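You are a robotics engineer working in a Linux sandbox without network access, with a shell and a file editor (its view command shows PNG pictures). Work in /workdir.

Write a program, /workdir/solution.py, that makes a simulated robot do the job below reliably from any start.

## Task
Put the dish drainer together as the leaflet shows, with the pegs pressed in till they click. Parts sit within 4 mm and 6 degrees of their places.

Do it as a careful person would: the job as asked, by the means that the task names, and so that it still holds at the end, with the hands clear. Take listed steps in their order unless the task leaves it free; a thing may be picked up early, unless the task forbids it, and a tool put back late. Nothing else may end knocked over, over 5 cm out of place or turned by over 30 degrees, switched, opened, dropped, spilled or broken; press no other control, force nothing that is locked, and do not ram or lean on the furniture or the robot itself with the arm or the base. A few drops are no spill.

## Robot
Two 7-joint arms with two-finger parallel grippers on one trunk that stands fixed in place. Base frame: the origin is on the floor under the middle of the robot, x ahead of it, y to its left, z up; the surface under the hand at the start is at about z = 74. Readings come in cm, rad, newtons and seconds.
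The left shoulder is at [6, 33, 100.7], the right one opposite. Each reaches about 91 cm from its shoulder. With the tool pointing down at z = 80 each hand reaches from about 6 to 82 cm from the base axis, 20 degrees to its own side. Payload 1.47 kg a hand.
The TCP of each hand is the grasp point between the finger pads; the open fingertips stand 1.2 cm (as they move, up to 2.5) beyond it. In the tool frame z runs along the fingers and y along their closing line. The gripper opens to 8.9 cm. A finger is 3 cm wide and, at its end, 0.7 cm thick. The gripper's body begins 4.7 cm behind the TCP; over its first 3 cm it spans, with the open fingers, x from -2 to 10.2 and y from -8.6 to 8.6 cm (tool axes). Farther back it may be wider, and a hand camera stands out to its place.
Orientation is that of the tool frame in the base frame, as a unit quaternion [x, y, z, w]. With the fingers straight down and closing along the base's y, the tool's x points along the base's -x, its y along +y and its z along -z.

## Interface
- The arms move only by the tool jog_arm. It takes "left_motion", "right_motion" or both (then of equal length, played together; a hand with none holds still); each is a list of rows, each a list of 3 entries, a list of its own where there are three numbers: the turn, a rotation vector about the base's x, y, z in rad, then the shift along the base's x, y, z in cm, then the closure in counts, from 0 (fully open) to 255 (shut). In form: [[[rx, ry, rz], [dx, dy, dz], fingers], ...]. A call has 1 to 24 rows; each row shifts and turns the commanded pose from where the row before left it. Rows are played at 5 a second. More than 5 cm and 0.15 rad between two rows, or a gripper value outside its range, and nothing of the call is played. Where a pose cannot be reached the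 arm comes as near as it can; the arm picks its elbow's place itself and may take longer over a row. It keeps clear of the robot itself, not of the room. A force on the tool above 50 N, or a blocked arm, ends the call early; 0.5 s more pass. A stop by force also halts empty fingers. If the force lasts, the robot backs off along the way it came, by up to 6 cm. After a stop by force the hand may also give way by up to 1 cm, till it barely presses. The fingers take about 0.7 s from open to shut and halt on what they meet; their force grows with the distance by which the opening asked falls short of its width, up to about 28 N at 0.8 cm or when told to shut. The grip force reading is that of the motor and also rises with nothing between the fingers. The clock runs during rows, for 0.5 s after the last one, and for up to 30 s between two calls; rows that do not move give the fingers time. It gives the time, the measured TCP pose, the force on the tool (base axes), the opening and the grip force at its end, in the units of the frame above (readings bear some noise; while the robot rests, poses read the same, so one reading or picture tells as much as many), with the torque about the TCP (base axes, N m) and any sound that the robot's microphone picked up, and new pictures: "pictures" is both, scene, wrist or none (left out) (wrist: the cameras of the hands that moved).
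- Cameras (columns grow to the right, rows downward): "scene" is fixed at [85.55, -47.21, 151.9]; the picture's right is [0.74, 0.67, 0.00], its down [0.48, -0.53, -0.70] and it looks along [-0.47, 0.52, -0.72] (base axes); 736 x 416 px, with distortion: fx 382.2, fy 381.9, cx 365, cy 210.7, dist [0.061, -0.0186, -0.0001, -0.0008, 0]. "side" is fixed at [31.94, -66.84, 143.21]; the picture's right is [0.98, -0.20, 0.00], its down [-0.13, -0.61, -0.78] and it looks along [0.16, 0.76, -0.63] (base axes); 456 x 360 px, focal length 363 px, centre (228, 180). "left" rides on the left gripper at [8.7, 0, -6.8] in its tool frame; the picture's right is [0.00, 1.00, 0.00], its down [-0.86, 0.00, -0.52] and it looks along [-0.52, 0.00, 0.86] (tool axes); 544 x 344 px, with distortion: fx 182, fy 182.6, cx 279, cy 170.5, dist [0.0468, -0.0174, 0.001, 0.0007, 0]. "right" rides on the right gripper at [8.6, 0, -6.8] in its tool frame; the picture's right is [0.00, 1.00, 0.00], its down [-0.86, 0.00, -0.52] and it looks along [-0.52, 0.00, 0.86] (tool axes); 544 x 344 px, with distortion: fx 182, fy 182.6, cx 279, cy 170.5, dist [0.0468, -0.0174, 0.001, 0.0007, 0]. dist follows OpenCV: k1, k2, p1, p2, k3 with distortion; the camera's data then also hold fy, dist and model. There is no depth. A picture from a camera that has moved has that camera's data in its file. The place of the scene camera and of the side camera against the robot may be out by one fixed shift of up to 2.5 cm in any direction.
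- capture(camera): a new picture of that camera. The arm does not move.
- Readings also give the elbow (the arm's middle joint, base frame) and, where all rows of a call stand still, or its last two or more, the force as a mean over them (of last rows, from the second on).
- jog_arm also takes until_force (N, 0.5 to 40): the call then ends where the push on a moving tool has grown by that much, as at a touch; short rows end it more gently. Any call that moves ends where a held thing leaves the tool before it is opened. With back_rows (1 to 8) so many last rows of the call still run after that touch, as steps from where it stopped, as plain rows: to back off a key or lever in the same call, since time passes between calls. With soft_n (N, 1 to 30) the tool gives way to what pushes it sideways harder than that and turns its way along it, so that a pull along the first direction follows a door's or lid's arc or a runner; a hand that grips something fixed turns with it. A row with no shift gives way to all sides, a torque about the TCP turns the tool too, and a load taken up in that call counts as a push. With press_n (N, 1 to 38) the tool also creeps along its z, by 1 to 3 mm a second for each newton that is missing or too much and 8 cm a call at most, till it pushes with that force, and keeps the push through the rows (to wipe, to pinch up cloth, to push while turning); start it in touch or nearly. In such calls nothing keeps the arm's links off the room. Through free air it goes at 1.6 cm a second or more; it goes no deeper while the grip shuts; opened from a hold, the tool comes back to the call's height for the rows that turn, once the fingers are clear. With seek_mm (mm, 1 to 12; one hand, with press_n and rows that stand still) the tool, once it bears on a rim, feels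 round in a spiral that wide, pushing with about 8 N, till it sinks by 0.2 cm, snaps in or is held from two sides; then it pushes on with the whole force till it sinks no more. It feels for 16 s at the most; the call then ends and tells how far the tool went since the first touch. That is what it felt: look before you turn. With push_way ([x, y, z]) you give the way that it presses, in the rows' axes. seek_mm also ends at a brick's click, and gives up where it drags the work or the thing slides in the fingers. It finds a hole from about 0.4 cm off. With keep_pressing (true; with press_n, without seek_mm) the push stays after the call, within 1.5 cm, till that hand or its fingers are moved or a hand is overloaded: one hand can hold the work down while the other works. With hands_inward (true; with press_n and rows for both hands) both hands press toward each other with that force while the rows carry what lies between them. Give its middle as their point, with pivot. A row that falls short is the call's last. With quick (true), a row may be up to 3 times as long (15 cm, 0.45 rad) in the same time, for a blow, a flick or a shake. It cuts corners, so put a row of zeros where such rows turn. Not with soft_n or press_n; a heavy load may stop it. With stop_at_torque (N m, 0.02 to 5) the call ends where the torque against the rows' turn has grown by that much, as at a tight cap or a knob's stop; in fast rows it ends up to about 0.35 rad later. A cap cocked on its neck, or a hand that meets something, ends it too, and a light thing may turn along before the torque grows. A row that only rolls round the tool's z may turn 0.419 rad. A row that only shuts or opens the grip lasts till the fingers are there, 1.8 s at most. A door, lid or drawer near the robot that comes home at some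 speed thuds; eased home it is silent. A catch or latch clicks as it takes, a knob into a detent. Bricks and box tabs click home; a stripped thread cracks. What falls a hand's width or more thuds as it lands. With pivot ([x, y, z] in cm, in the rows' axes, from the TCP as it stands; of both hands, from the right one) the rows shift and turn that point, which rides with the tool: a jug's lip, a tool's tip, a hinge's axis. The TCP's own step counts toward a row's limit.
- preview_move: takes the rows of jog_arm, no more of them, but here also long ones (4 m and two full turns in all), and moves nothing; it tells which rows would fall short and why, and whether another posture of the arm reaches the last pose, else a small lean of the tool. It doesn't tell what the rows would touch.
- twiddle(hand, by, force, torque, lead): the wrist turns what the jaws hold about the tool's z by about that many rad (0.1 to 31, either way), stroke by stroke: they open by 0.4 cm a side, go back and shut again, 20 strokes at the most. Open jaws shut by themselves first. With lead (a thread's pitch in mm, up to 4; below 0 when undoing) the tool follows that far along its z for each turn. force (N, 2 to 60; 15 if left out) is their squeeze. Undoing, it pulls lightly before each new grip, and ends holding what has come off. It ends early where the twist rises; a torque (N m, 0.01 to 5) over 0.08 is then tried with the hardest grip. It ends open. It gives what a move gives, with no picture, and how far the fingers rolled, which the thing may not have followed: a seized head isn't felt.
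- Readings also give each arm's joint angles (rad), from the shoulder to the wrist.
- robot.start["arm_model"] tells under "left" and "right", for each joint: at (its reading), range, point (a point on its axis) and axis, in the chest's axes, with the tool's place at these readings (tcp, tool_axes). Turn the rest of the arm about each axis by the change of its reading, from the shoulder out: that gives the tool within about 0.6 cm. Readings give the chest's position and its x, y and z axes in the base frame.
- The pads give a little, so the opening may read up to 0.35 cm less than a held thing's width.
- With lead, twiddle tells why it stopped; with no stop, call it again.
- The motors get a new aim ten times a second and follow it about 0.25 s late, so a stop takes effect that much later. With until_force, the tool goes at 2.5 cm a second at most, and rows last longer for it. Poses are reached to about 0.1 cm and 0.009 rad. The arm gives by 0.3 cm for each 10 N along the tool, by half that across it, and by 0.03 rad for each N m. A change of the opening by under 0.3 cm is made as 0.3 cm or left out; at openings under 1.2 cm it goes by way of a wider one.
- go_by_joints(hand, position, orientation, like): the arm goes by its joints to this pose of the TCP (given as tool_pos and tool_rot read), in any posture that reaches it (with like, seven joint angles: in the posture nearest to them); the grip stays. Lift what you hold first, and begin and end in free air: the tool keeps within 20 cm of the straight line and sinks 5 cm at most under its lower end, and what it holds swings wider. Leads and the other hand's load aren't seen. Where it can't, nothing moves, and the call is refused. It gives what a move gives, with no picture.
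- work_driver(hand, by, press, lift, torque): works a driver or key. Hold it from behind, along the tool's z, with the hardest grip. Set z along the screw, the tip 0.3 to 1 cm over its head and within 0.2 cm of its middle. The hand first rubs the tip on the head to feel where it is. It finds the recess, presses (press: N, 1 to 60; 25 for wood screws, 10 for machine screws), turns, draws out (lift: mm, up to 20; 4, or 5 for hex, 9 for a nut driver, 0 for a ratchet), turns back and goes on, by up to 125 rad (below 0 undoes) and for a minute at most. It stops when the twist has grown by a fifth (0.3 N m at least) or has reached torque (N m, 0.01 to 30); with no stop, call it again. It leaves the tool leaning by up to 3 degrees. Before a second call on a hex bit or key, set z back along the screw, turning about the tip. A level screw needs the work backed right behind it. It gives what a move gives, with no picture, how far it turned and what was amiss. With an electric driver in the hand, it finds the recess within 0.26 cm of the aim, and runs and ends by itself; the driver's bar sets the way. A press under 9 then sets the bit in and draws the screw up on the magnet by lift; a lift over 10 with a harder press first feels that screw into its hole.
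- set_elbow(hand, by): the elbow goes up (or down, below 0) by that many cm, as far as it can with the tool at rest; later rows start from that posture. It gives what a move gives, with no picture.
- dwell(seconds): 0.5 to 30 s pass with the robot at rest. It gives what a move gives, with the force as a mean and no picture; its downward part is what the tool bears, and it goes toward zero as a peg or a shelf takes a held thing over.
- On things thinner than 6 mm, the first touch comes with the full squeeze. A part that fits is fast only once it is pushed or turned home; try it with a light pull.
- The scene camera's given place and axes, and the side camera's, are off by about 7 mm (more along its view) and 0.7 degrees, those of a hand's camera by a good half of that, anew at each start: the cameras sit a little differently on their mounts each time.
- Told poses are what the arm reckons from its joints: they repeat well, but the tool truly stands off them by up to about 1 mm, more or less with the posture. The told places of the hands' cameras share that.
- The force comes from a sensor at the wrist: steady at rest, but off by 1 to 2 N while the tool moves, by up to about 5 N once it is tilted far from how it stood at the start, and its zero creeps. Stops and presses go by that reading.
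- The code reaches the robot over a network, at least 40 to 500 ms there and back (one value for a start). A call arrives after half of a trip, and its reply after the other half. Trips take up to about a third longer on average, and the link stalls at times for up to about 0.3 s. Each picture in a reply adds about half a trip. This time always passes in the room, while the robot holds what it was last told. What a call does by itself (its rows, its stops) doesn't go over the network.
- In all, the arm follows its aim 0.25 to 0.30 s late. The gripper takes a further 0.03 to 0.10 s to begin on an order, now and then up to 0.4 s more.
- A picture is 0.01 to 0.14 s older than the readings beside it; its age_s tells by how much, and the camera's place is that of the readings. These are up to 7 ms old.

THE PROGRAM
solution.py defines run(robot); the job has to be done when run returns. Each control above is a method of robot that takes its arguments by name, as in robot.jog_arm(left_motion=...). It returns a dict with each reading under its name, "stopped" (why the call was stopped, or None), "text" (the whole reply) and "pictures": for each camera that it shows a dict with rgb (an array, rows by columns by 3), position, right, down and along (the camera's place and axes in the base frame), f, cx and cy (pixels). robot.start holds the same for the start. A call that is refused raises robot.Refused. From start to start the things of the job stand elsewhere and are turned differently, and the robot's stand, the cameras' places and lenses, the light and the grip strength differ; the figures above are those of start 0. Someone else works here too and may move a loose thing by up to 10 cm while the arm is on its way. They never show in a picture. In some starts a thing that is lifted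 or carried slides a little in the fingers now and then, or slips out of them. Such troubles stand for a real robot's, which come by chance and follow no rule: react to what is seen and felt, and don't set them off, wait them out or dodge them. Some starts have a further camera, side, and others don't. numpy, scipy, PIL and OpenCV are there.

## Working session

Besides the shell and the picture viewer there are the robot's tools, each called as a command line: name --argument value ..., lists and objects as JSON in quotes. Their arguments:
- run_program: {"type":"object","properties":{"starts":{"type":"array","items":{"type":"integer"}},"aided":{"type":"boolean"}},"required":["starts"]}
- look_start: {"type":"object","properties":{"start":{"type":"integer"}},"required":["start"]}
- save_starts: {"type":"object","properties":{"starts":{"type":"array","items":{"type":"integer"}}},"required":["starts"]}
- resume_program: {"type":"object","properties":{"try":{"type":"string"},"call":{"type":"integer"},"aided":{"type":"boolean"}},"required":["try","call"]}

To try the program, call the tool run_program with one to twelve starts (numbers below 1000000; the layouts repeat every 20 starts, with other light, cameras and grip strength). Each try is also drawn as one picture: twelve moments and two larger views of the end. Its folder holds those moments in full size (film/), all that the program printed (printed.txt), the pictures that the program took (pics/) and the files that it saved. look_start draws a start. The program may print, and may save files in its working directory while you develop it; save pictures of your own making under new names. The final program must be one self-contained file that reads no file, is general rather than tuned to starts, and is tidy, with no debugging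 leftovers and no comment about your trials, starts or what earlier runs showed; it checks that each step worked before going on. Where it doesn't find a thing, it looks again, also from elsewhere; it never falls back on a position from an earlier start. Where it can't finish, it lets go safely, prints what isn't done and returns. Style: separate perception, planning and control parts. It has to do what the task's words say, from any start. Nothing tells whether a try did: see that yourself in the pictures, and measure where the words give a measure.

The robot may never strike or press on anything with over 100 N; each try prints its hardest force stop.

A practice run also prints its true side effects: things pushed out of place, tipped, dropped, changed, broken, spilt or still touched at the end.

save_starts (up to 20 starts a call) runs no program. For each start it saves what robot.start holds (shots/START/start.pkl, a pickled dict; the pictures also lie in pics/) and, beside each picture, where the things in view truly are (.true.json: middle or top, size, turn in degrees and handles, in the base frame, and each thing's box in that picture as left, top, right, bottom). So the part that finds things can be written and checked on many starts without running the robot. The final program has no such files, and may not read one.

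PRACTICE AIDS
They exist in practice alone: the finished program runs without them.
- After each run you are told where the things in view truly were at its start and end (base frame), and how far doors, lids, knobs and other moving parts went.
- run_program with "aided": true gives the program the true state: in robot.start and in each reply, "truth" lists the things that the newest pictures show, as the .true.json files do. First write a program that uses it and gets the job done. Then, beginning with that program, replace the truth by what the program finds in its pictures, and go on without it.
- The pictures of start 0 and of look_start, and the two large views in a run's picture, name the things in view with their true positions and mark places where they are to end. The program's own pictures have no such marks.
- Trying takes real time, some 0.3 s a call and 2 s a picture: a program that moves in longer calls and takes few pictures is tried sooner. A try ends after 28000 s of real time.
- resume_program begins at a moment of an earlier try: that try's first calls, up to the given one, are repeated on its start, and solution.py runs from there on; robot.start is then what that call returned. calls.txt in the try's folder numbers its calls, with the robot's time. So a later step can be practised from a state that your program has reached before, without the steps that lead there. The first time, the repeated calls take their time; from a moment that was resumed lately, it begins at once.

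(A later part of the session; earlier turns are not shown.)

View /tmp/leaf.png

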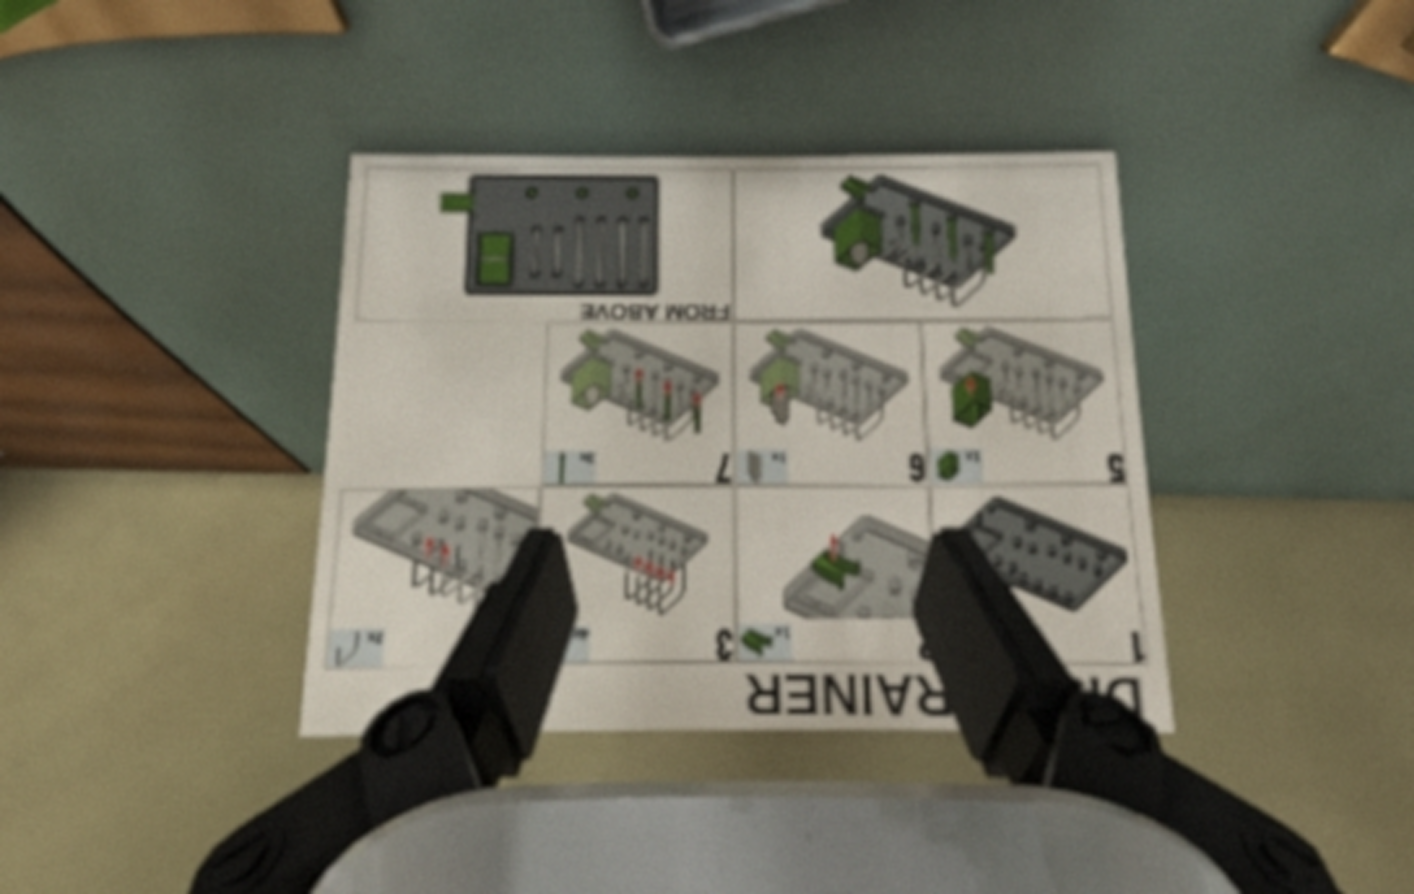

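```bash
cd /workdir; python3 -c "
import pickle,cv2,numpy as np
sh=pickle.load(open('runs/002_start0/shots.pkl','rb'))
d={t:r['pictures'][c]['rgb'][...,::-1] for t,c,r in sh}
def f(t): 
    im=d[t][::-1,::-1][60:]
    return cv2.resize(im,None,fx=2.6,fy=2.6,interpolation=cv2.INTER_CUBIC)
cv2.imwrite('/tmp/a.png',np.vstack([f('leaf_6_-14'),f('leaf_-2_-5')]))
"
```

```text
(no output)
```

View /tmp/a.png

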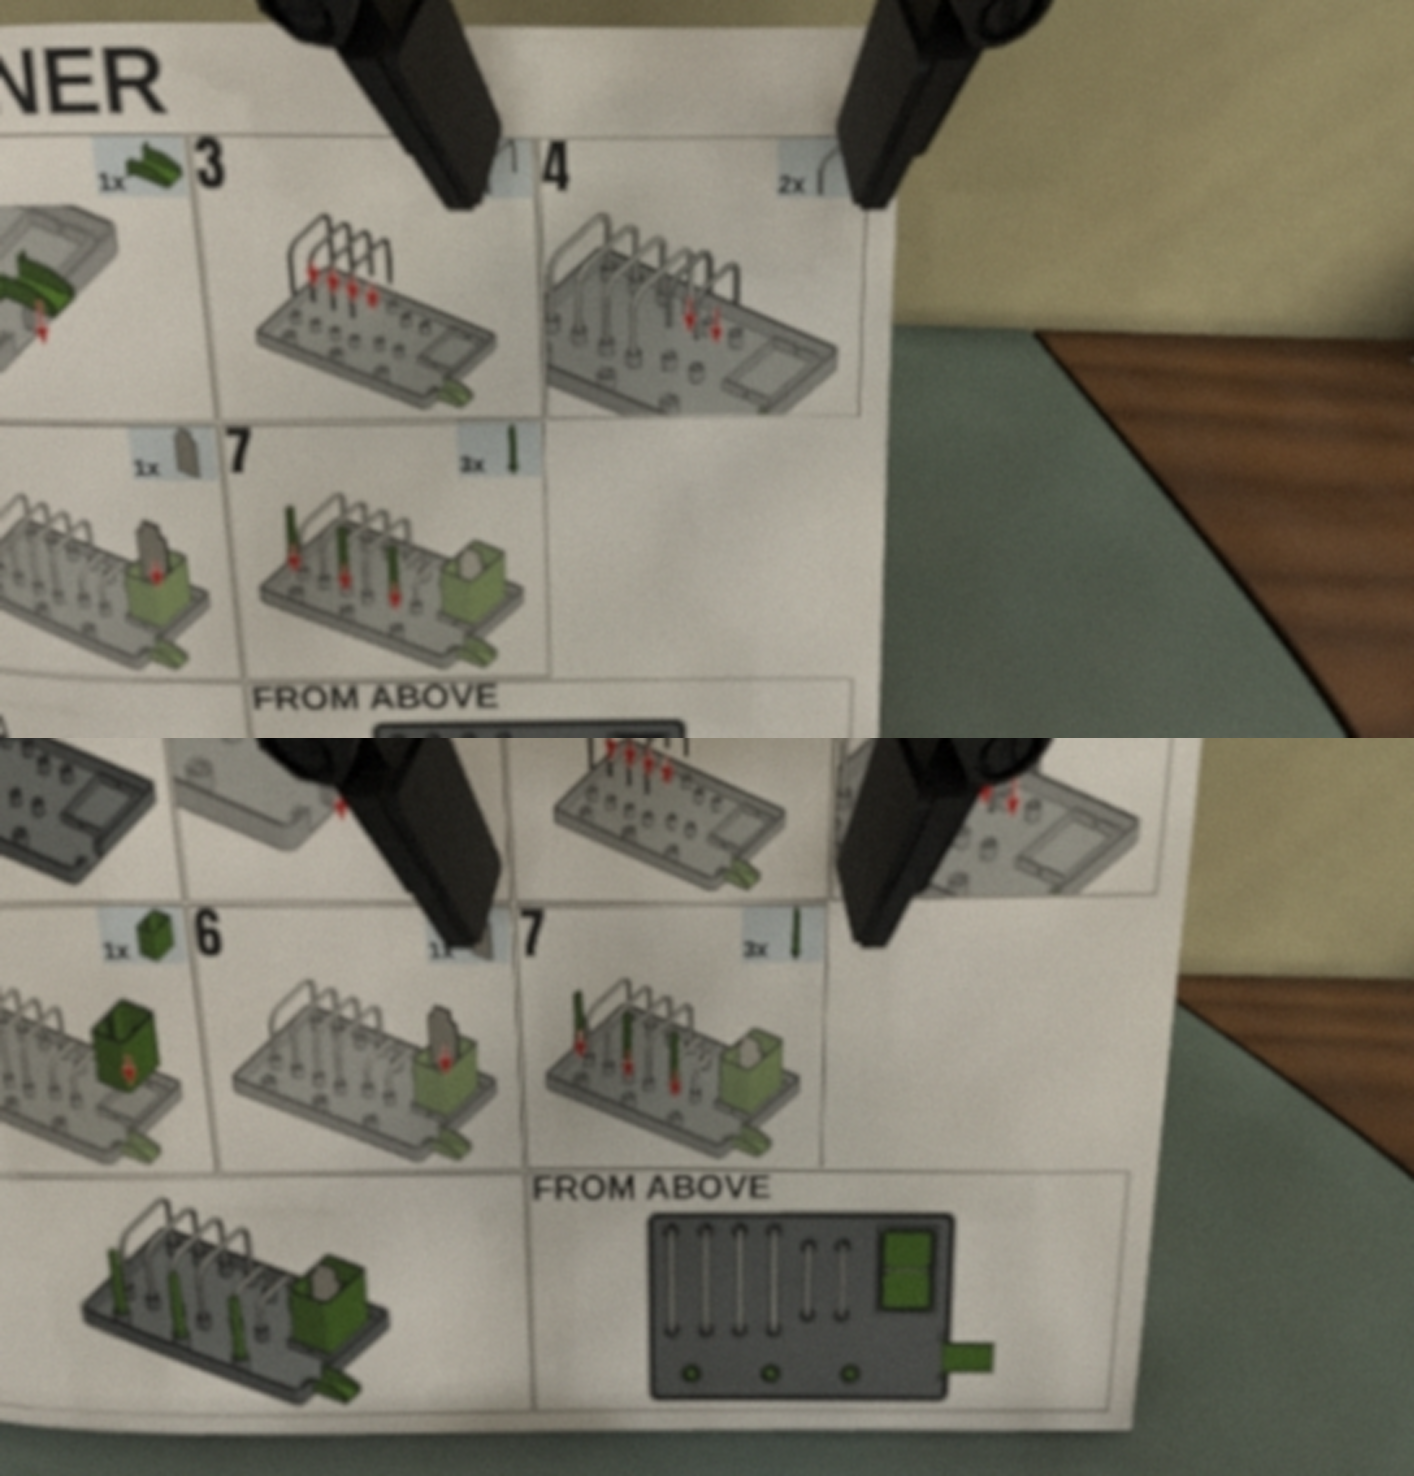

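View /tmp/base.png

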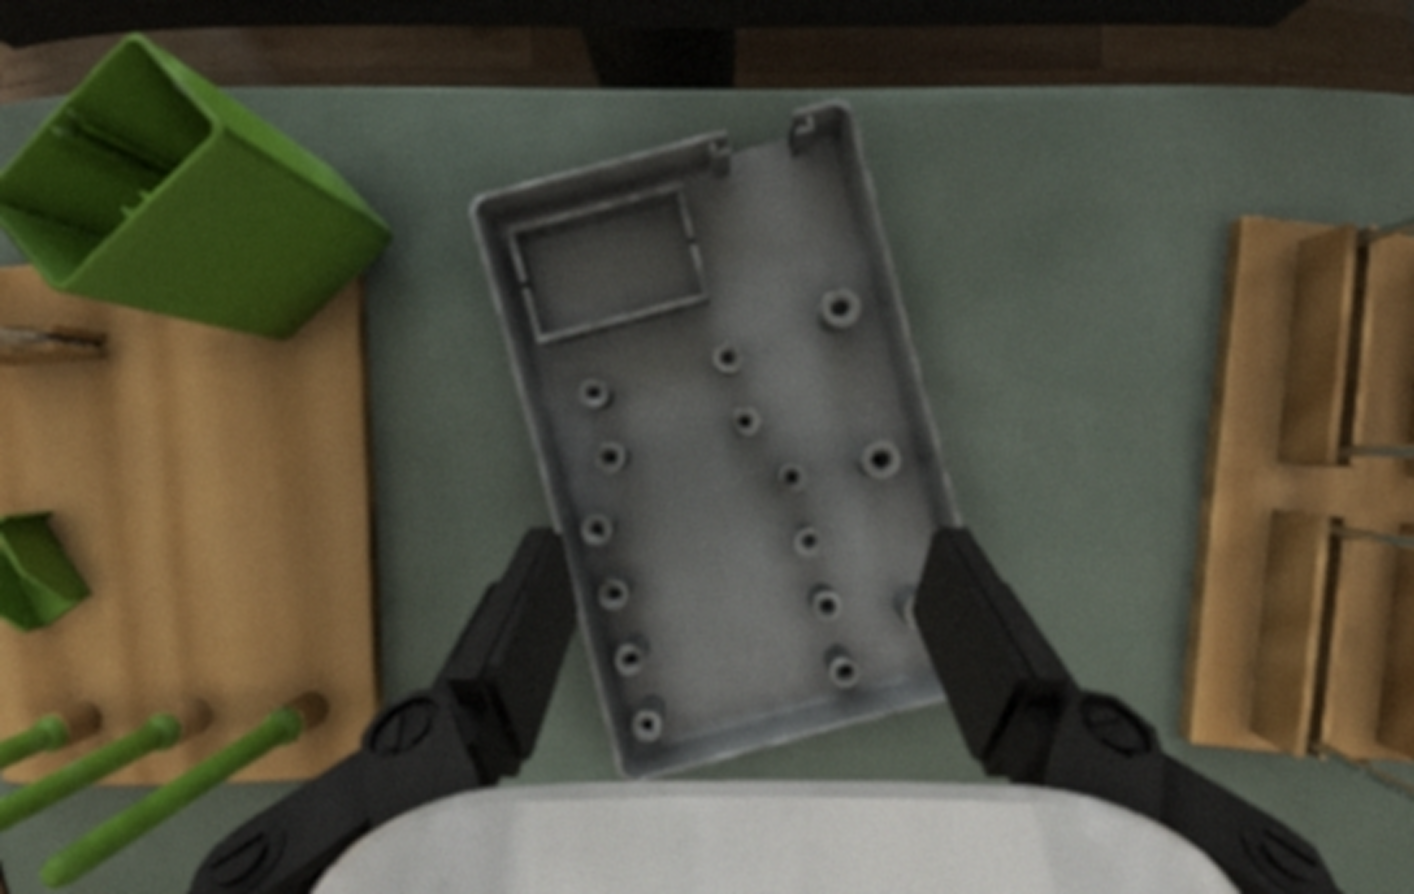

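View /tmp/board.png

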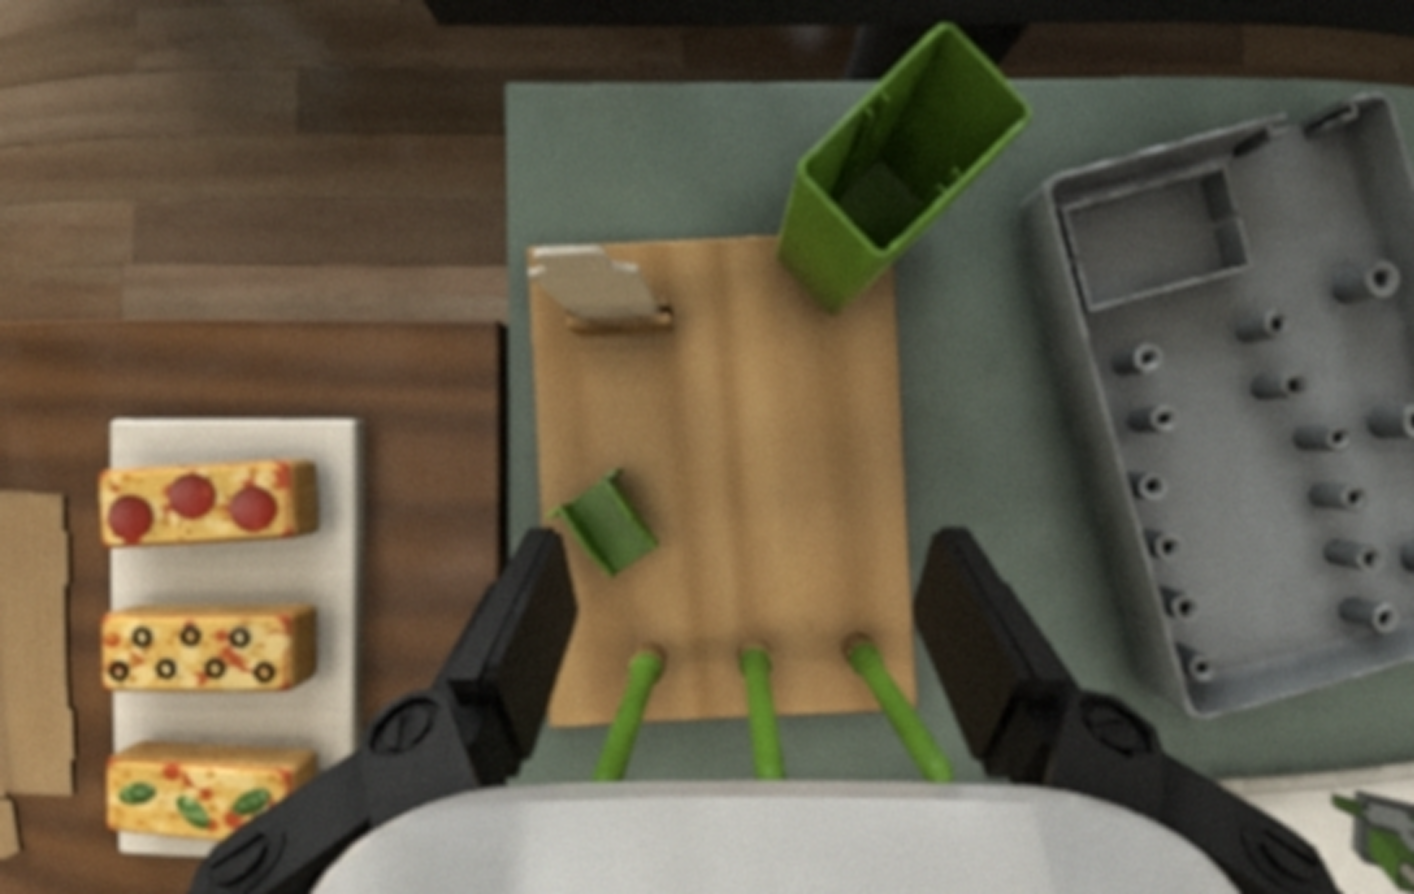

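View /tmp/hoops.png

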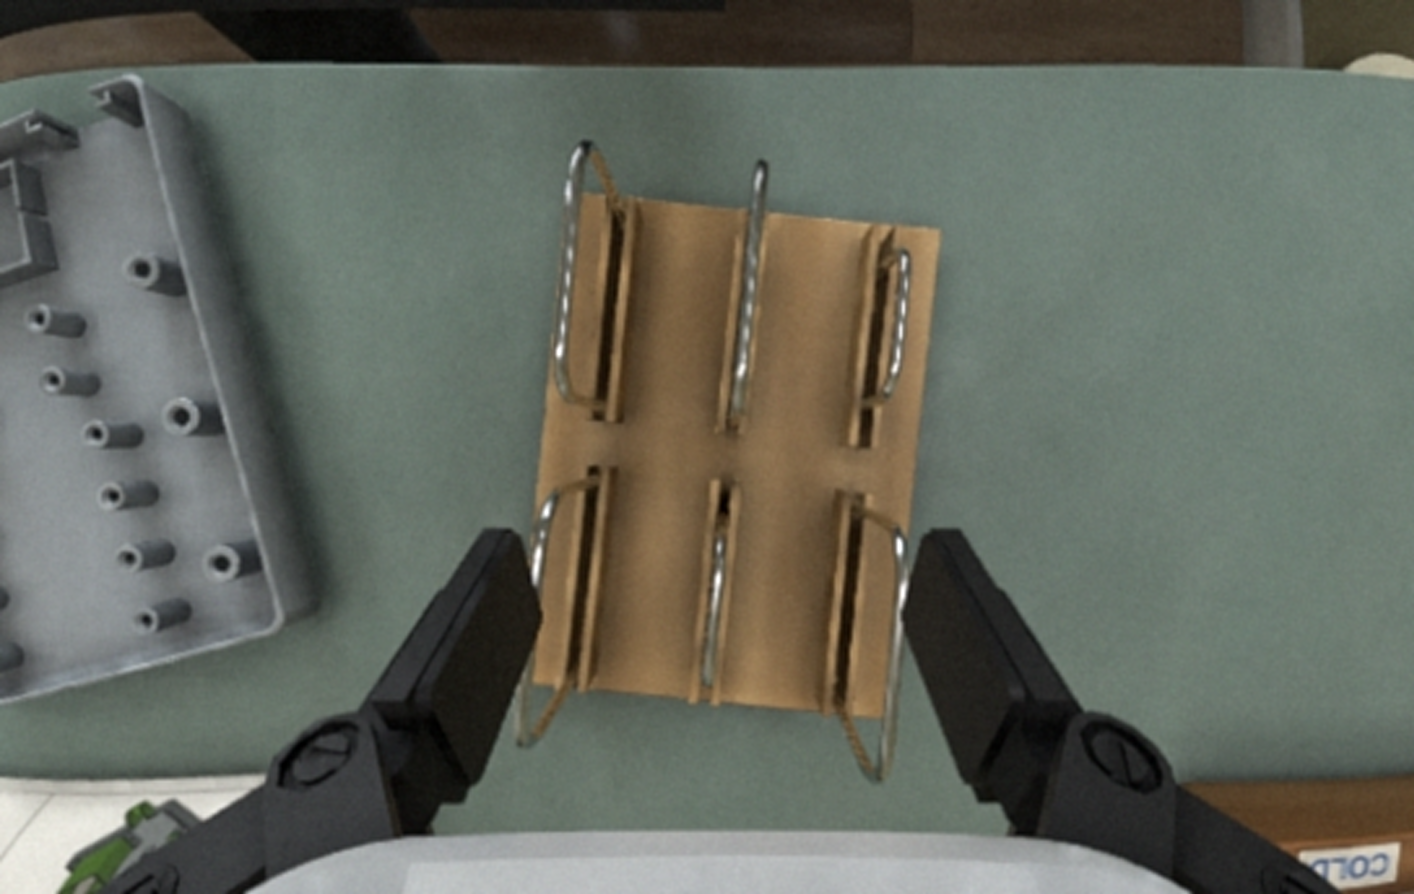

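View /tmp/base2.png

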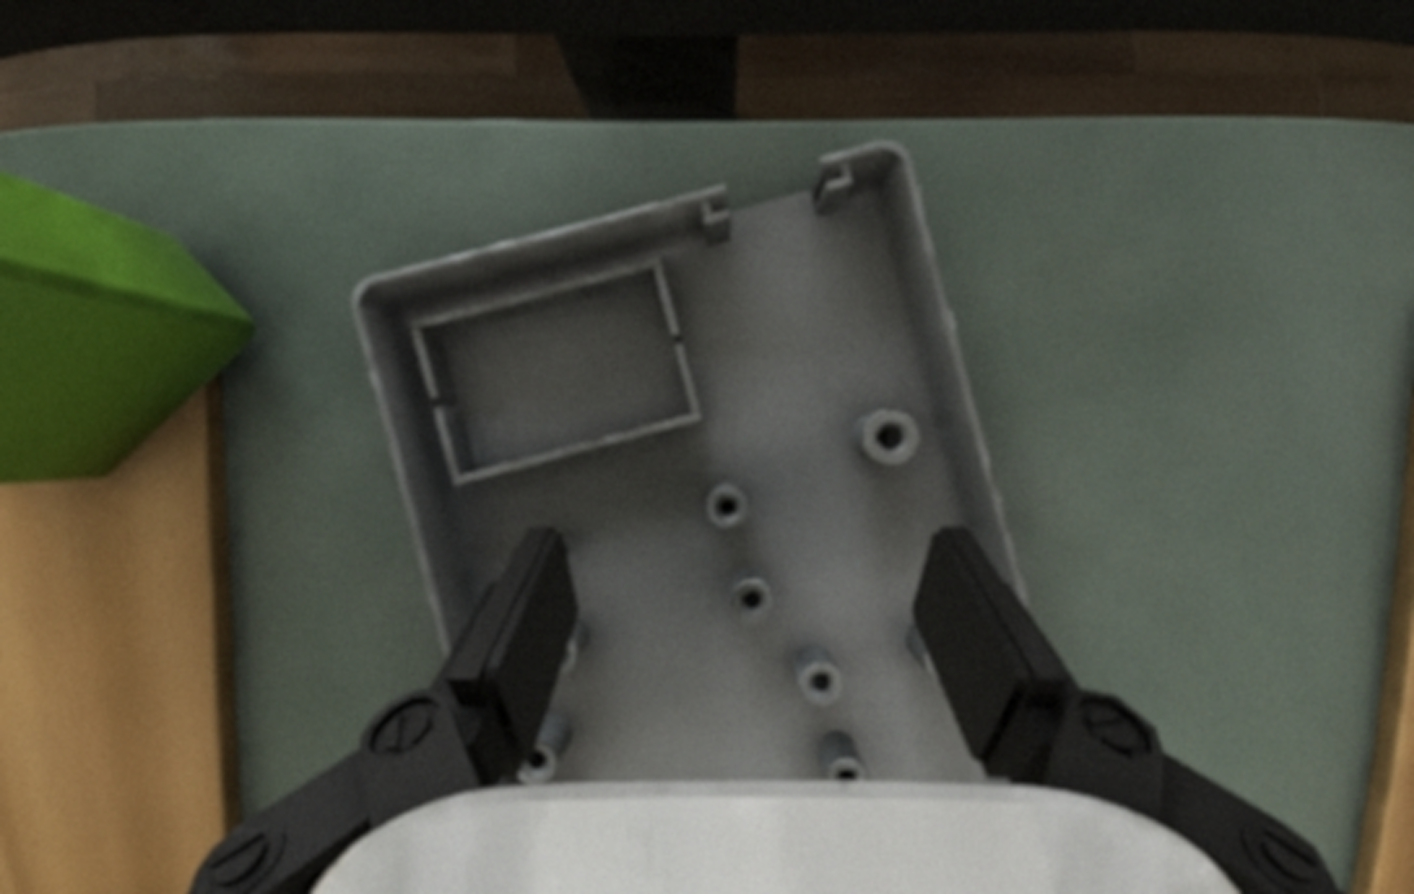

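View /tmp/spout.png

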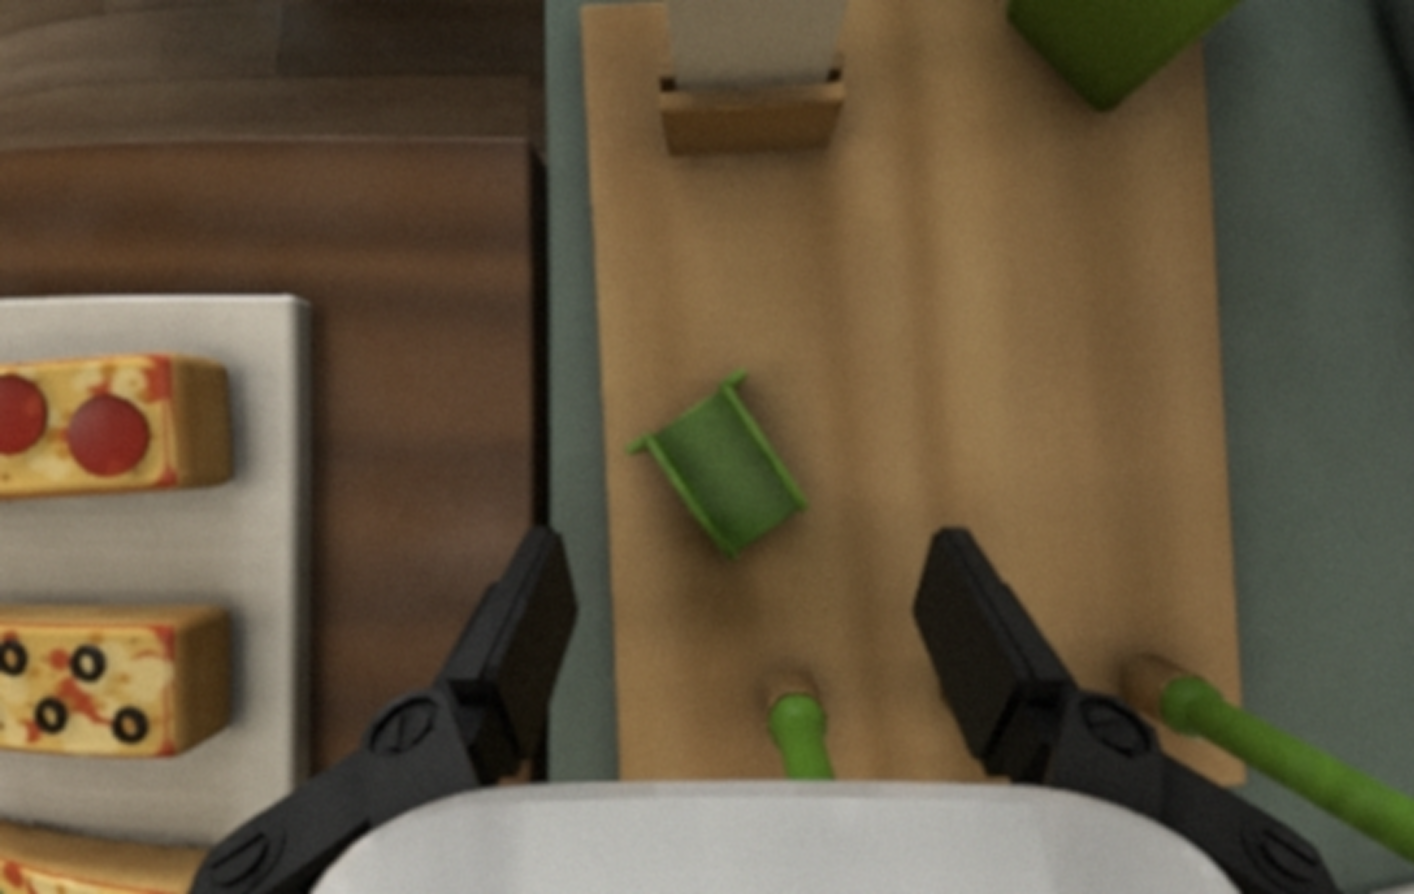

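View /workdir/runs/002_start0/film.png

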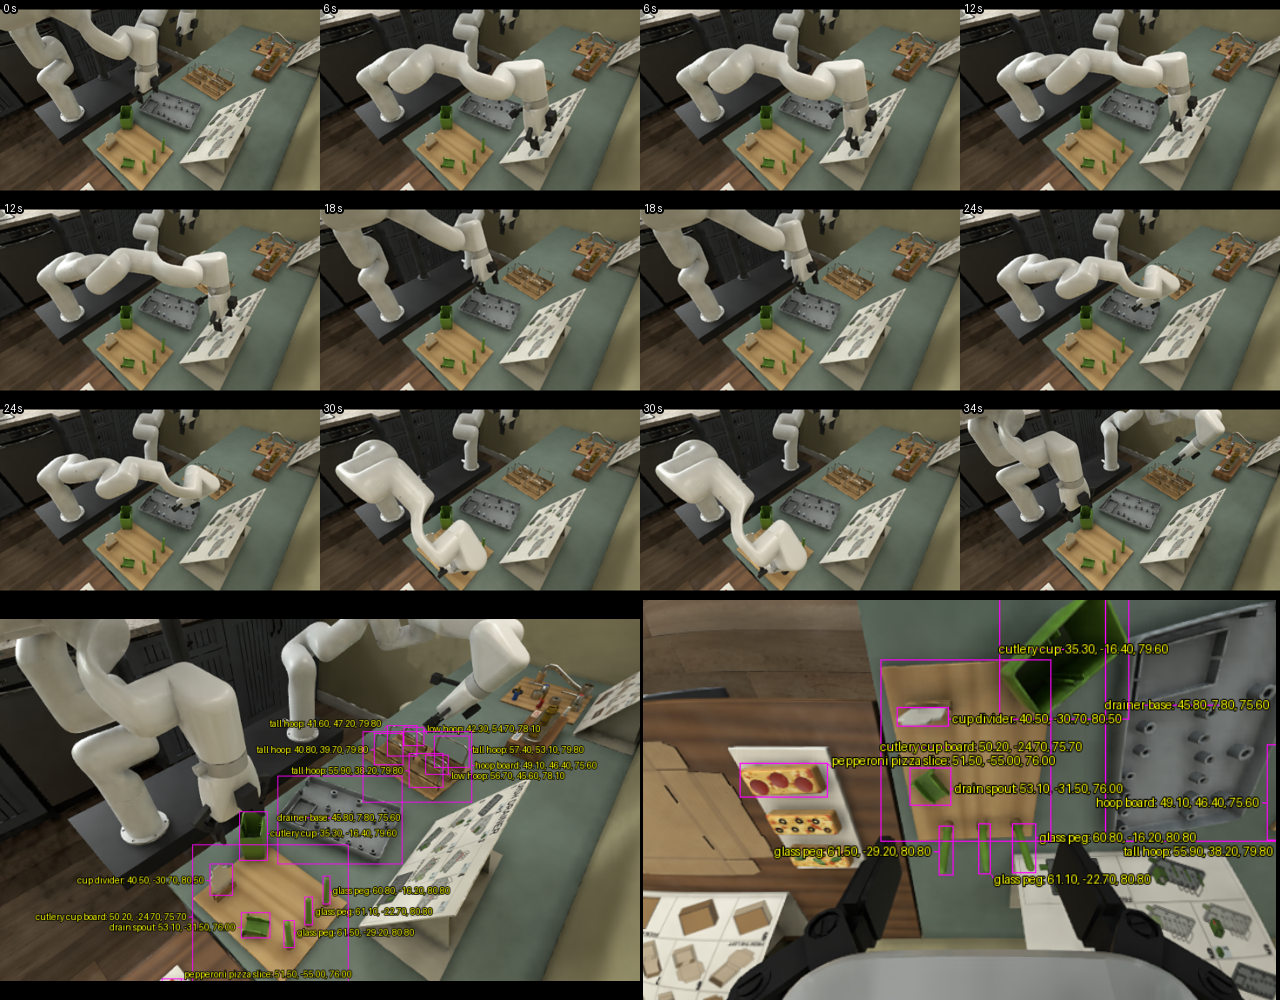

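```bash
cd /workdir; cat > tr.py <<'E'
import json,sys,glob,pickle
for s in sys.argv[1:]:
    th={}
    for f in sorted(glob.glob(f'shots/{s}/pics/*.true.json')):
        for t in json.load(open(f))['things']:
            th[(t['name'],tuple(t.get('centre',[])))]=t
    st=pickle.load(open(f'shots/{s}/start.pkl','rb'))
    print('---',s,st['left_tool_pos'],st['right_tool_pos'],st['chest position'],list(st['pictures']), [(p['rgb'].shape[:2],p['f']) for p in st['pictures'].values()])
    out=[]
    for k in sorted(th):
        t=th[k]
        if 'hoop' in t['name'] and 'board' not in t['name']: continue
        out.append(f"{t['name'].split()[-1] if 'board' not in t['name'] else t['name'][:4]+'B'} {t['centre']} {t['yaw']:.0f}"+(f" tilt{t['tilt']}" if t['tilt'] else ''))
    print('; '.join(out))
E
python3 tr.py 0 1 2 3 4 5 6 7 8 9
```

```text
--- 0 [37.15, 27.6, 107.86] [45.29, -9.52, 98.36] [-0.0, 0.01, 100.69] ['scene', 'right', 'left', 'side'] [((416, 736), 382.2), ((344, 544), 182.0), ((344, 544), 182.0), ((360, 456), 362.6)]
divider [40.5, -30.7, 80.5] -87; cup [35.3, -16.4, 79.6] 44; cutlB [50.2, -24.7, 75.7] -87; spout [53.1, -31.5, 76.0] 34; base [45.8, 7.8, 75.6] -165; peg [60.8, -16.2, 80.8] 93; peg [61.1, -22.7, 80.8] 93; peg [61.5, -29.2, 80.8] 93; hoopB [49.1, 46.4, 75.6] -96; leaflet [78.6, 6.0, 87.3] -87
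--- 1 [44.15, 67.8, 99.42] [42.53, -18.33, 107.59] [-0.0, 0.0, 100.69] ['scene', 'right', 'left', 'side'] [((416, 736), 550.9), ((344, 544), 182.0), ((344, 544), 182.0), ((360, 456), 494.5)]
divider [51.4, -40.0, 80.5] -92; cup [44.9, -23.6, 79.4] 158 tilt17; cutlB [61.6, -34.8, 75.7] -92; spout [60.5, -44.4, 76.0] -148; base [60.3, 1.8, 75.6] -15; peg [72.4, -40.2, 80.8] 88; peg [72.6, -33.7, 80.8] 88; peg [72.9, -27.2, 80.8] 88
--- 2 [49.61, 11.77, 98.77] [42.62, -24.71, 105.34] [-0.01, -0.01, 100.68] ['scene', 'right', 'left', 'side'] [((416, 736), 517.3), ((344, 544), 182.0), ((344, 544), 182.0), ((360, 456), 368.3)]
divider [35.1, -49.5, 80.5] -88; cup [32.3, -42.2, 79.6] 100; cutlB [44.8, -43.6, 75.7] -88; spout [49.6, -32.8, 76.0] -67; base [46.2, -8.8, 75.6] -104; peg [55.5, -35.1, 80.8] 92; peg [55.8, -41.6, 80.8] 92; peg [56.1, -48.1, 80.8] 92; hoopB [50.8, 27.4, 75.6] -87; leaflet [77.2, -16.6, 87.3] -97
--- 3 [44.82, 11.61, 98.27] [30.03, -65.07, 105.11] [-0.01, 0.0, 100.7] ['scene', 'right', 'left', 'side'] [((416, 736), 424.6), ((344, 544), 182.0), ((344, 544), 182.0), ((360, 456), 494.5)]
divider [40.8, -46.5, 80.5] -93; cup [38.1, -32.6, 79.6] -156; spout [53.6, -49.1, 76.0] -119; base [48.8, -8.8, 75.6] 88; peg [61.8, -47.1, 80.8] 87; peg [62.1, -40.6, 80.8] 87; peg [62.4, -34.1, 80.8] 87; hoopB [51.9, 25.5, 75.6] -94; leaflet [80.8, -8.3, 87.3] -88; slice [56.5, -75.0, 76.0] -87
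--- 4 [41.78, 19.89, 107.11] [43.45, -15.9, 105.24] [-0.02, -0.01, 100.69] ['scene', 'right', 'left', 'side'] [((416, 736), 375.7), ((344, 544), 182.0), ((344, 544), 182.0), ((360, 456), 494.5)]
divider [36.9, -34.0, 80.5] -90; cup [37.4, -21.8, 79.6] -49; cutlB [46.9, -28.4, 75.7] -90; spout [41.5, -36.7, 76.0] -6; base [48.6, 4.2, 75.6] -88; peg [57.8, -26.8, 80.8] 90; peg [57.8, -20.3, 80.8] 90; peg [57.9, -33.3, 80.8] 90; hoopB [46.1, 38.4, 75.6] -93; leaflet [74.7, 4.6, 87.3] -89
--- 5 [42.91, 17.41, 103.53] [43.47, -15.88, 102.27] [-0.01, 0.02, 100.7] ['scene', 'right', 'left', 'side'] [((416, 736), 411.8), ((344, 544), 182.0), ((344, 544), 182.0), ((360, 456), 494.5)]
divider [30.0, -45.4, 80.5] -86; cup [52.0, -51.2, 79.5] -58 tilt10; cutlB [39.6, -39.1, 75.7] -86; spout [29.6, -34.0, 76.0] 11; base [38.5, 0.8, 75.6] -91; peg [49.9, -30.3, 80.8] 94; peg [50.4, -36.8, 80.8] 94; peg [50.9, -43.3, 80.8] 94; hoopB [44.5, 32.1, 75.6] -85; leaflet [67.7, -9.0, 87.3] -92
--- 6 [45.39, 8.96, 99.6] [54.12, -27.51, 101.36] [-0.01, -0.01, 100.69] ['scene', 'right', 'left', 'side'] [((416, 736), 555.9), ((344, 544), 182.0), ((344, 544), 182.0), ((360, 456), 494.5)]
divider [42.4, -46.7, 80.5] -92; cup [47.8, -32.6, 79.6] 93; cutlB [52.5, -41.6, 75.7] -92; spout [57.4, -50.7, 76.0] -23; base [51.3, -9.1, 75.6] -34; peg [63.4, -47.0, 80.8] 88; peg [63.6, -40.5, 80.8] 88; peg [63.8, -34.0, 80.8] 88; hoopB [54.9, 27.0, 75.6] -93; leaflet [83.6, -9.4, 87.3] -85
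--- 7 [41.37, 33.8, 103.29] [46.21, -2.52, 101.91] [0.0, 0.02, 100.68] ['scene', 'right', 'left', 'side'] [((416, 736), 477.0), ((344, 544), 182.0), ((344, 544), 182.0), ((360, 456), 349.0)]
divider [37.5, -29.2, 80.5] -83; cup [56.1, -32.6, 79.6] 89; cutlB [46.8, -22.6, 75.7] -83; spout [39.0, -9.3, 75.1] -2; base [47.1, 9.9, 75.6] 162; peg [56.8, -13.4, 80.8] 97; peg [57.6, -19.8, 80.8] 97; peg [58.3, -26.3, 80.8] 97; hoopB [44.8, 45.9, 75.6] -103; leaflet [77.7, 7.4, 87.3] -89
--- 8 [36.18, 28.88, 109.03] [44.23, -13.7, 100.23] [0.01, -0.01, 100.69] ['scene', 'right', 'left', 'side'] [((416, 736), 437.0), ((344, 544), 182.0), ((344, 544), 182.0), ((360, 456), 385.5)]
divider [41.5, -29.0, 80.5] -90; cup [49.1, -9.4, 79.4] -24 tilt7; cutlB [51.5, -23.5, 75.7] -90; spout [53.4, -32.3, 76.0] -127; base [50.8, 12.5, 75.6] -87; peg [62.5, -28.5, 80.8] 90; peg [62.5, -22.0, 80.8] 90; peg [62.5, -15.5, 80.8] 90; hoopB [51.0, 45.4, 75.6] -80
--- 9 [45.5, 8.55, 101.21] [54.04, -34.61, 101.04] [0.01, -0.01, 100.69] ['scene', 'right', 'left', 'side'] [((416, 736), 473.4), ((344, 544), 182.0), ((344, 544), 182.0), ((360, 456), 475.4)]
divider [31.5, -44.0, 80.5] -90; cup [41.4, -43.2, 79.6] -117; cutlB [41.5, -38.5, 75.7] -90; spout [58.7, -36.9, 75.5] 87 tilt12; base [41.0, -10.2, 75.6] -161; peg [52.5, -43.5, 80.8] 90; peg [52.5, -37.0, 80.8] 90; peg [52.5, -30.5, 80.8] 90; hoopB [41.5, 31.3, 75.6] -90; leaflet [71.6, -8.4, 87.3] -88
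```

```bash
cd /workdir; cat > dev/lib0.py <<'E'
import numpy as np, pickle, math
from scipy.spatial.transform import Rotation as Rot
np.set_printoptions(precision=3,suppress=True,linewidth=200)
def rot(w):
    w=np.asarray(w,float); a=np.linalg.norm(w)
    if a<1e-12: return np.eye(3)
    k=w/a; K=np.array([[0,-k[2],k[1]],[k[2],0,-k[0]],[-k[1],k[0],0]])
    return np.eye(3)+math.sin(a)*K+(1-math.cos(a))*K@K
def logr(M): return Rot.from_matrix(M).as_rotvec()
def rz(a): return rot([0,0,math.radians(a)])
def ry(a): return rot([0,math.radians(a),0])
def rx(a): return rot([math.radians(a),0,0])
def T(R=None,p=(0,0,0)):
    M=np.eye(4)
    if R is not None: M[:3,:3]=R
    M[:3,3]=p; return M
inv=np.linalg.inv
FLIP=np.diag([1.,-1,-1])
def down(az,tilt=0): 
    "camera side towards azimuth az; tilt>0 swings the fingertips towards the camera side"
    return rz(az)@ry(-tilt)@FLIP
class Kin:
    def __init__(s,start,h):
        m=start['arm_model'][h]; A=np.array(start['chest axes']).T; c=np.array(start['chest position'])
        s.q0=np.array(m['at']); s.lim=np.array(m['range']); s.pt=np.array(m['point'])@A.T+c; s.ax=np.array(m['axis'])@A.T
        s.ax/=np.linalg.norm(s.ax,axis=1)[:,None]
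        s.T0=T(Rot.from_matrix(A@np.array(m['tool_axes']).T).as_matrix(),A@np.array(m['tcp'])+c); s.sh=s.pt[0]
    def fk(s,q):
        R=np.eye(3);p=np.zeros(3);P=[];A=[]
        for i in range(7):
            a=R@s.ax[i];o=R@s.pt[i]+p;P.append(o);A.append(a)
            D=rot(a*(q[i]-s.q0[i]));R=D@R;p=D@(p-o)+o
        return T(R,p)@s.T0,np.array(P),np.array(A)
    def ik(s,G):
        d=G[:3,3]-s.sh; az=math.atan2(d[1],d[0])
        q=np.array([az*s.ax[0][2],0.2,0,1.8,0,1.1,0])
        M=s.fk(q); a=M[2][6]; x=M[0][:3,0]; q[6]=math.atan2(a@np.cross(x,G[:3,0]),x@G[:3,0])
        free=[0,1,3,4,5,6]
        for it in range(60):
            M,P,A=s.fk(q); e=np.r_[G[:3,3]-M[:3,3],30*logr(G[:3,:3]@M[:3,:3].T)]
            if np.linalg.norm(e)<0.02: break
            J=np.c_[np.cross(A,M[:3,3]-P),30*A].T[:,free]
            dq=np.linalg.solve(J.T@J+1.0*np.eye(6),J.T@e); q[free]+=dq/max(1,np.abs(dq).max()/0.4)
        else: return None
        q[6]=(q[6]+math.pi)%(2*math.pi)-math.pi
        return q if np.all(q>s.lim[:,0]+0.03) and np.all(q<s.lim[:,1]-0.03) else None
class R:
    def __init__(s,robot):
        s.r=robot; s.last=robot.start; s.grip={'left':0,'right':0}; s.shots=[]
        s.kin={h:Kin(robot.start,h) for h in s.grip} if 'arm_model' in robot.start else None
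        s.verbose=True
    def pose(s,h):
        return T(Rot.from_quat(s.last[h+'_tool_rot']).as_matrix(),s.last[h+'_tool_pos'])
    def q(s,h): return np.array(s.last[h+'_joint angles'])
    def rows(s,h,rows,**kw):
        rows=[[list(map(float,a)),list(map(float,b)),int(c)] for a,b,c in rows]
        while rows:
            a={h+'_motion':rows[:24]}; rows=rows[24:]
            s.last=s.r.jog_arm(**a,**kw)
            if s.last['stopped']: print('STOP',s.last['stopped']); break
        return s.last
    def line(s,h,G,step=4.0,**kw):
        M=s.pose(h); d=G[:3,3]-M[:3,3]; w=logr(G[:3,:3]@M[:3,:3].T)
        n=max(1,math.ceil(np.linalg.norm(d)/step),math.ceil(np.linalg.norm(w)/0.14))
        s.rows(h,[[w/n,d/n,s.grip[h]]]*n,**kw); return s.err(h,G)
    def err(s,h,G):
        M=s.pose(h); e=np.r_[M[:3,3]-G[:3,3],logr(M[:3,:3]@G[:3,:3].T)]
        if s.verbose: print(' at',h,G[:3,3].round(1),'err',e,'q',s.q(h).round(2),'F',s.last[h+'_contact_force'],'t',s.last['time'])
        return e
    def move(s,h,G):
        k=s.kin[h]; q1=k.ik(G)
        if q1 is None: print('no ik',G[:3,3]); return False
        M=s.pose(h); q0=s.q(h)
        R0=k.fk(q0)[0][:3,:3]; c=logr(M[:3,:3]@R0.T)
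        ts=np.linspace(0,1,41); Rs=[rot(c*(1-t))@k.fk(q0+(q1-q0)*t)[0][:3,:3] for t in ts]
        ang=max(np.linalg.norm(logr(b@a.T)) for a,b in zip(Rs,Rs[1:]))*40
        d=G[:3,3]-M[:3,3]; n=max(1,math.ceil(ang/0.135),math.ceil(np.linalg.norm(d)/4))
        Rs=[rot(c*(1-t))@k.fk(q0+(q1-q0)*t)[0][:3,:3] for t in np.linspace(0,1,n+1)]; Rs[-1]=G[:3,:3]
        s.rows(h,[[logr(b@a.T),d/n,s.grip[h]] for a,b in zip(Rs,Rs[1:])])
        e=s.err(h,G); return np.linalg.norm(e[:3])<0.5
    def posture(s,h,G):
        q=s.kin[h].ik(G)
        s.last=s.r.go_by_joints(hand=h,position=list(map(float,G[:3,3])),orientation=list(map(float,Rot.from_matrix(G[:3,:3]).as_quat())),like=list(map(float,q)))
        s.err(h,G)
    def fingers(s,h,c):
        s.grip[h]=c; s.rows(h,[[[0,0,0],[0,0,0],c]]); print(' grip',h,c,s.last[h+'_opening'],s.last[h+'_gripper_force'],s.last[h+'_tool_pos'])
    def shot(s,cam,tag):
        r=s.r.capture(camera=cam)
        s.shots.append(dict(tag=tag,cam=cam,pic=r['pictures'][cam],truth=r.get('truth'),read={k:v for k,v in s.last.items() if k not in('pictures','truth','text')}))
        return r
    def save(s): pickle.dump(s.shots,open('shots.pkl','wb'))
    def look(s,h,tgt,dist,az,off,tag,aim=10):
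        "view tgt from azimuth az, off degrees from the vertical; tgt lies aim degrees above the picture's middle"
        c=np.array(tgt)+dist*(rz(az)@np.array([math.sin(math.radians(off)),0,math.cos(math.radians(off))]))
        M=down(az,31-aim-off)
        if s.move(h,T(M,c-M@np.array([8.65,0,-6.8]))): s.shot(h,tag)
def thing(tr,name):
    return [t for t in tr if t['name']==name]
E
cat dev/lib0.py > solution.py; cat >> solution.py <<'E'
def run(robot):
    b=R(robot); tr=robot.start['truth']
    B=thing(tr,'drainer base')[0]; c=np.array(B['centre']); Z=rz(B['yaw'])
    b.move('right',T(down(180),[35,-25,105]))
    b.posture('left',T(down(90),[40,20,105]))
    G=T(down(90),[42,18,103]); b.move('left',G)
    for i in range(4): b.line('left',G)
    for i in range(4):
        b.rows('left',[[[0,0,0],[0.03,0,0],0]]); b.err('left',G)
    for i in range(3):
        b.rows('left',[[[0.003,0,0],[0,0,0],0]]); b.err('left',G)
    print(b.last['text'])
    for az in (170,120,70,20,-30,-80,-130,-180):
        b.look('left',c,24,az,15,f'base_{az}')
    for az,p in ((-180,[-8,0,0]),(-100,[-8,0,0]),(-90,[8,0,0]),(0,[8,0,0]),(90,[8,0,0]),(100,[-8,0,0])):
        b.look('left',c+Z@np.array(p),18,az,20,f'basec_{az}_{p[0]}')
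    n=c+Z@np.array([15,-6,0])
    for az,off in ((150,30),(105,0),(105,35),(15,35),(-75,30)):
        b.look('left',n,15.5,az,off,f'notch_{az}_{off}')
    b.move('left',T(down(90),[40,15,105]))
    for g in (0,60,120,180,230,255):
        b.fingers('left',g); b.shot('left',f'fing_{g}')
    b.fingers('left',0)
    b.move('left',T(down(90),[35,40,105]))
    cup=np.array(thing(tr,'cutlery cup')[0]['centre'])
    sp=np.array(thing(tr,'drain spout')[0]['centre'])
    b.move('right',T(down(134),[35,-20,103]))
    for az,off in ((134,0),(134,20),(44,5),(44,25),(-46,20),(-136,20)):
        b.look('right',cup+[0,0,4.8],15,az,off,f'cup_{az}_{off}',aim=15)
    b.move('right',T(down(-136),[40,-25,103]))
    for az,off in ((-146,10),(-146,40),(-56,30),(34,25),(124,5),(124,45)):
        b.look('right',sp,23,az,off,f'spout_{az}_{off}')
    b.save()
E
```

```text
(no output)
```

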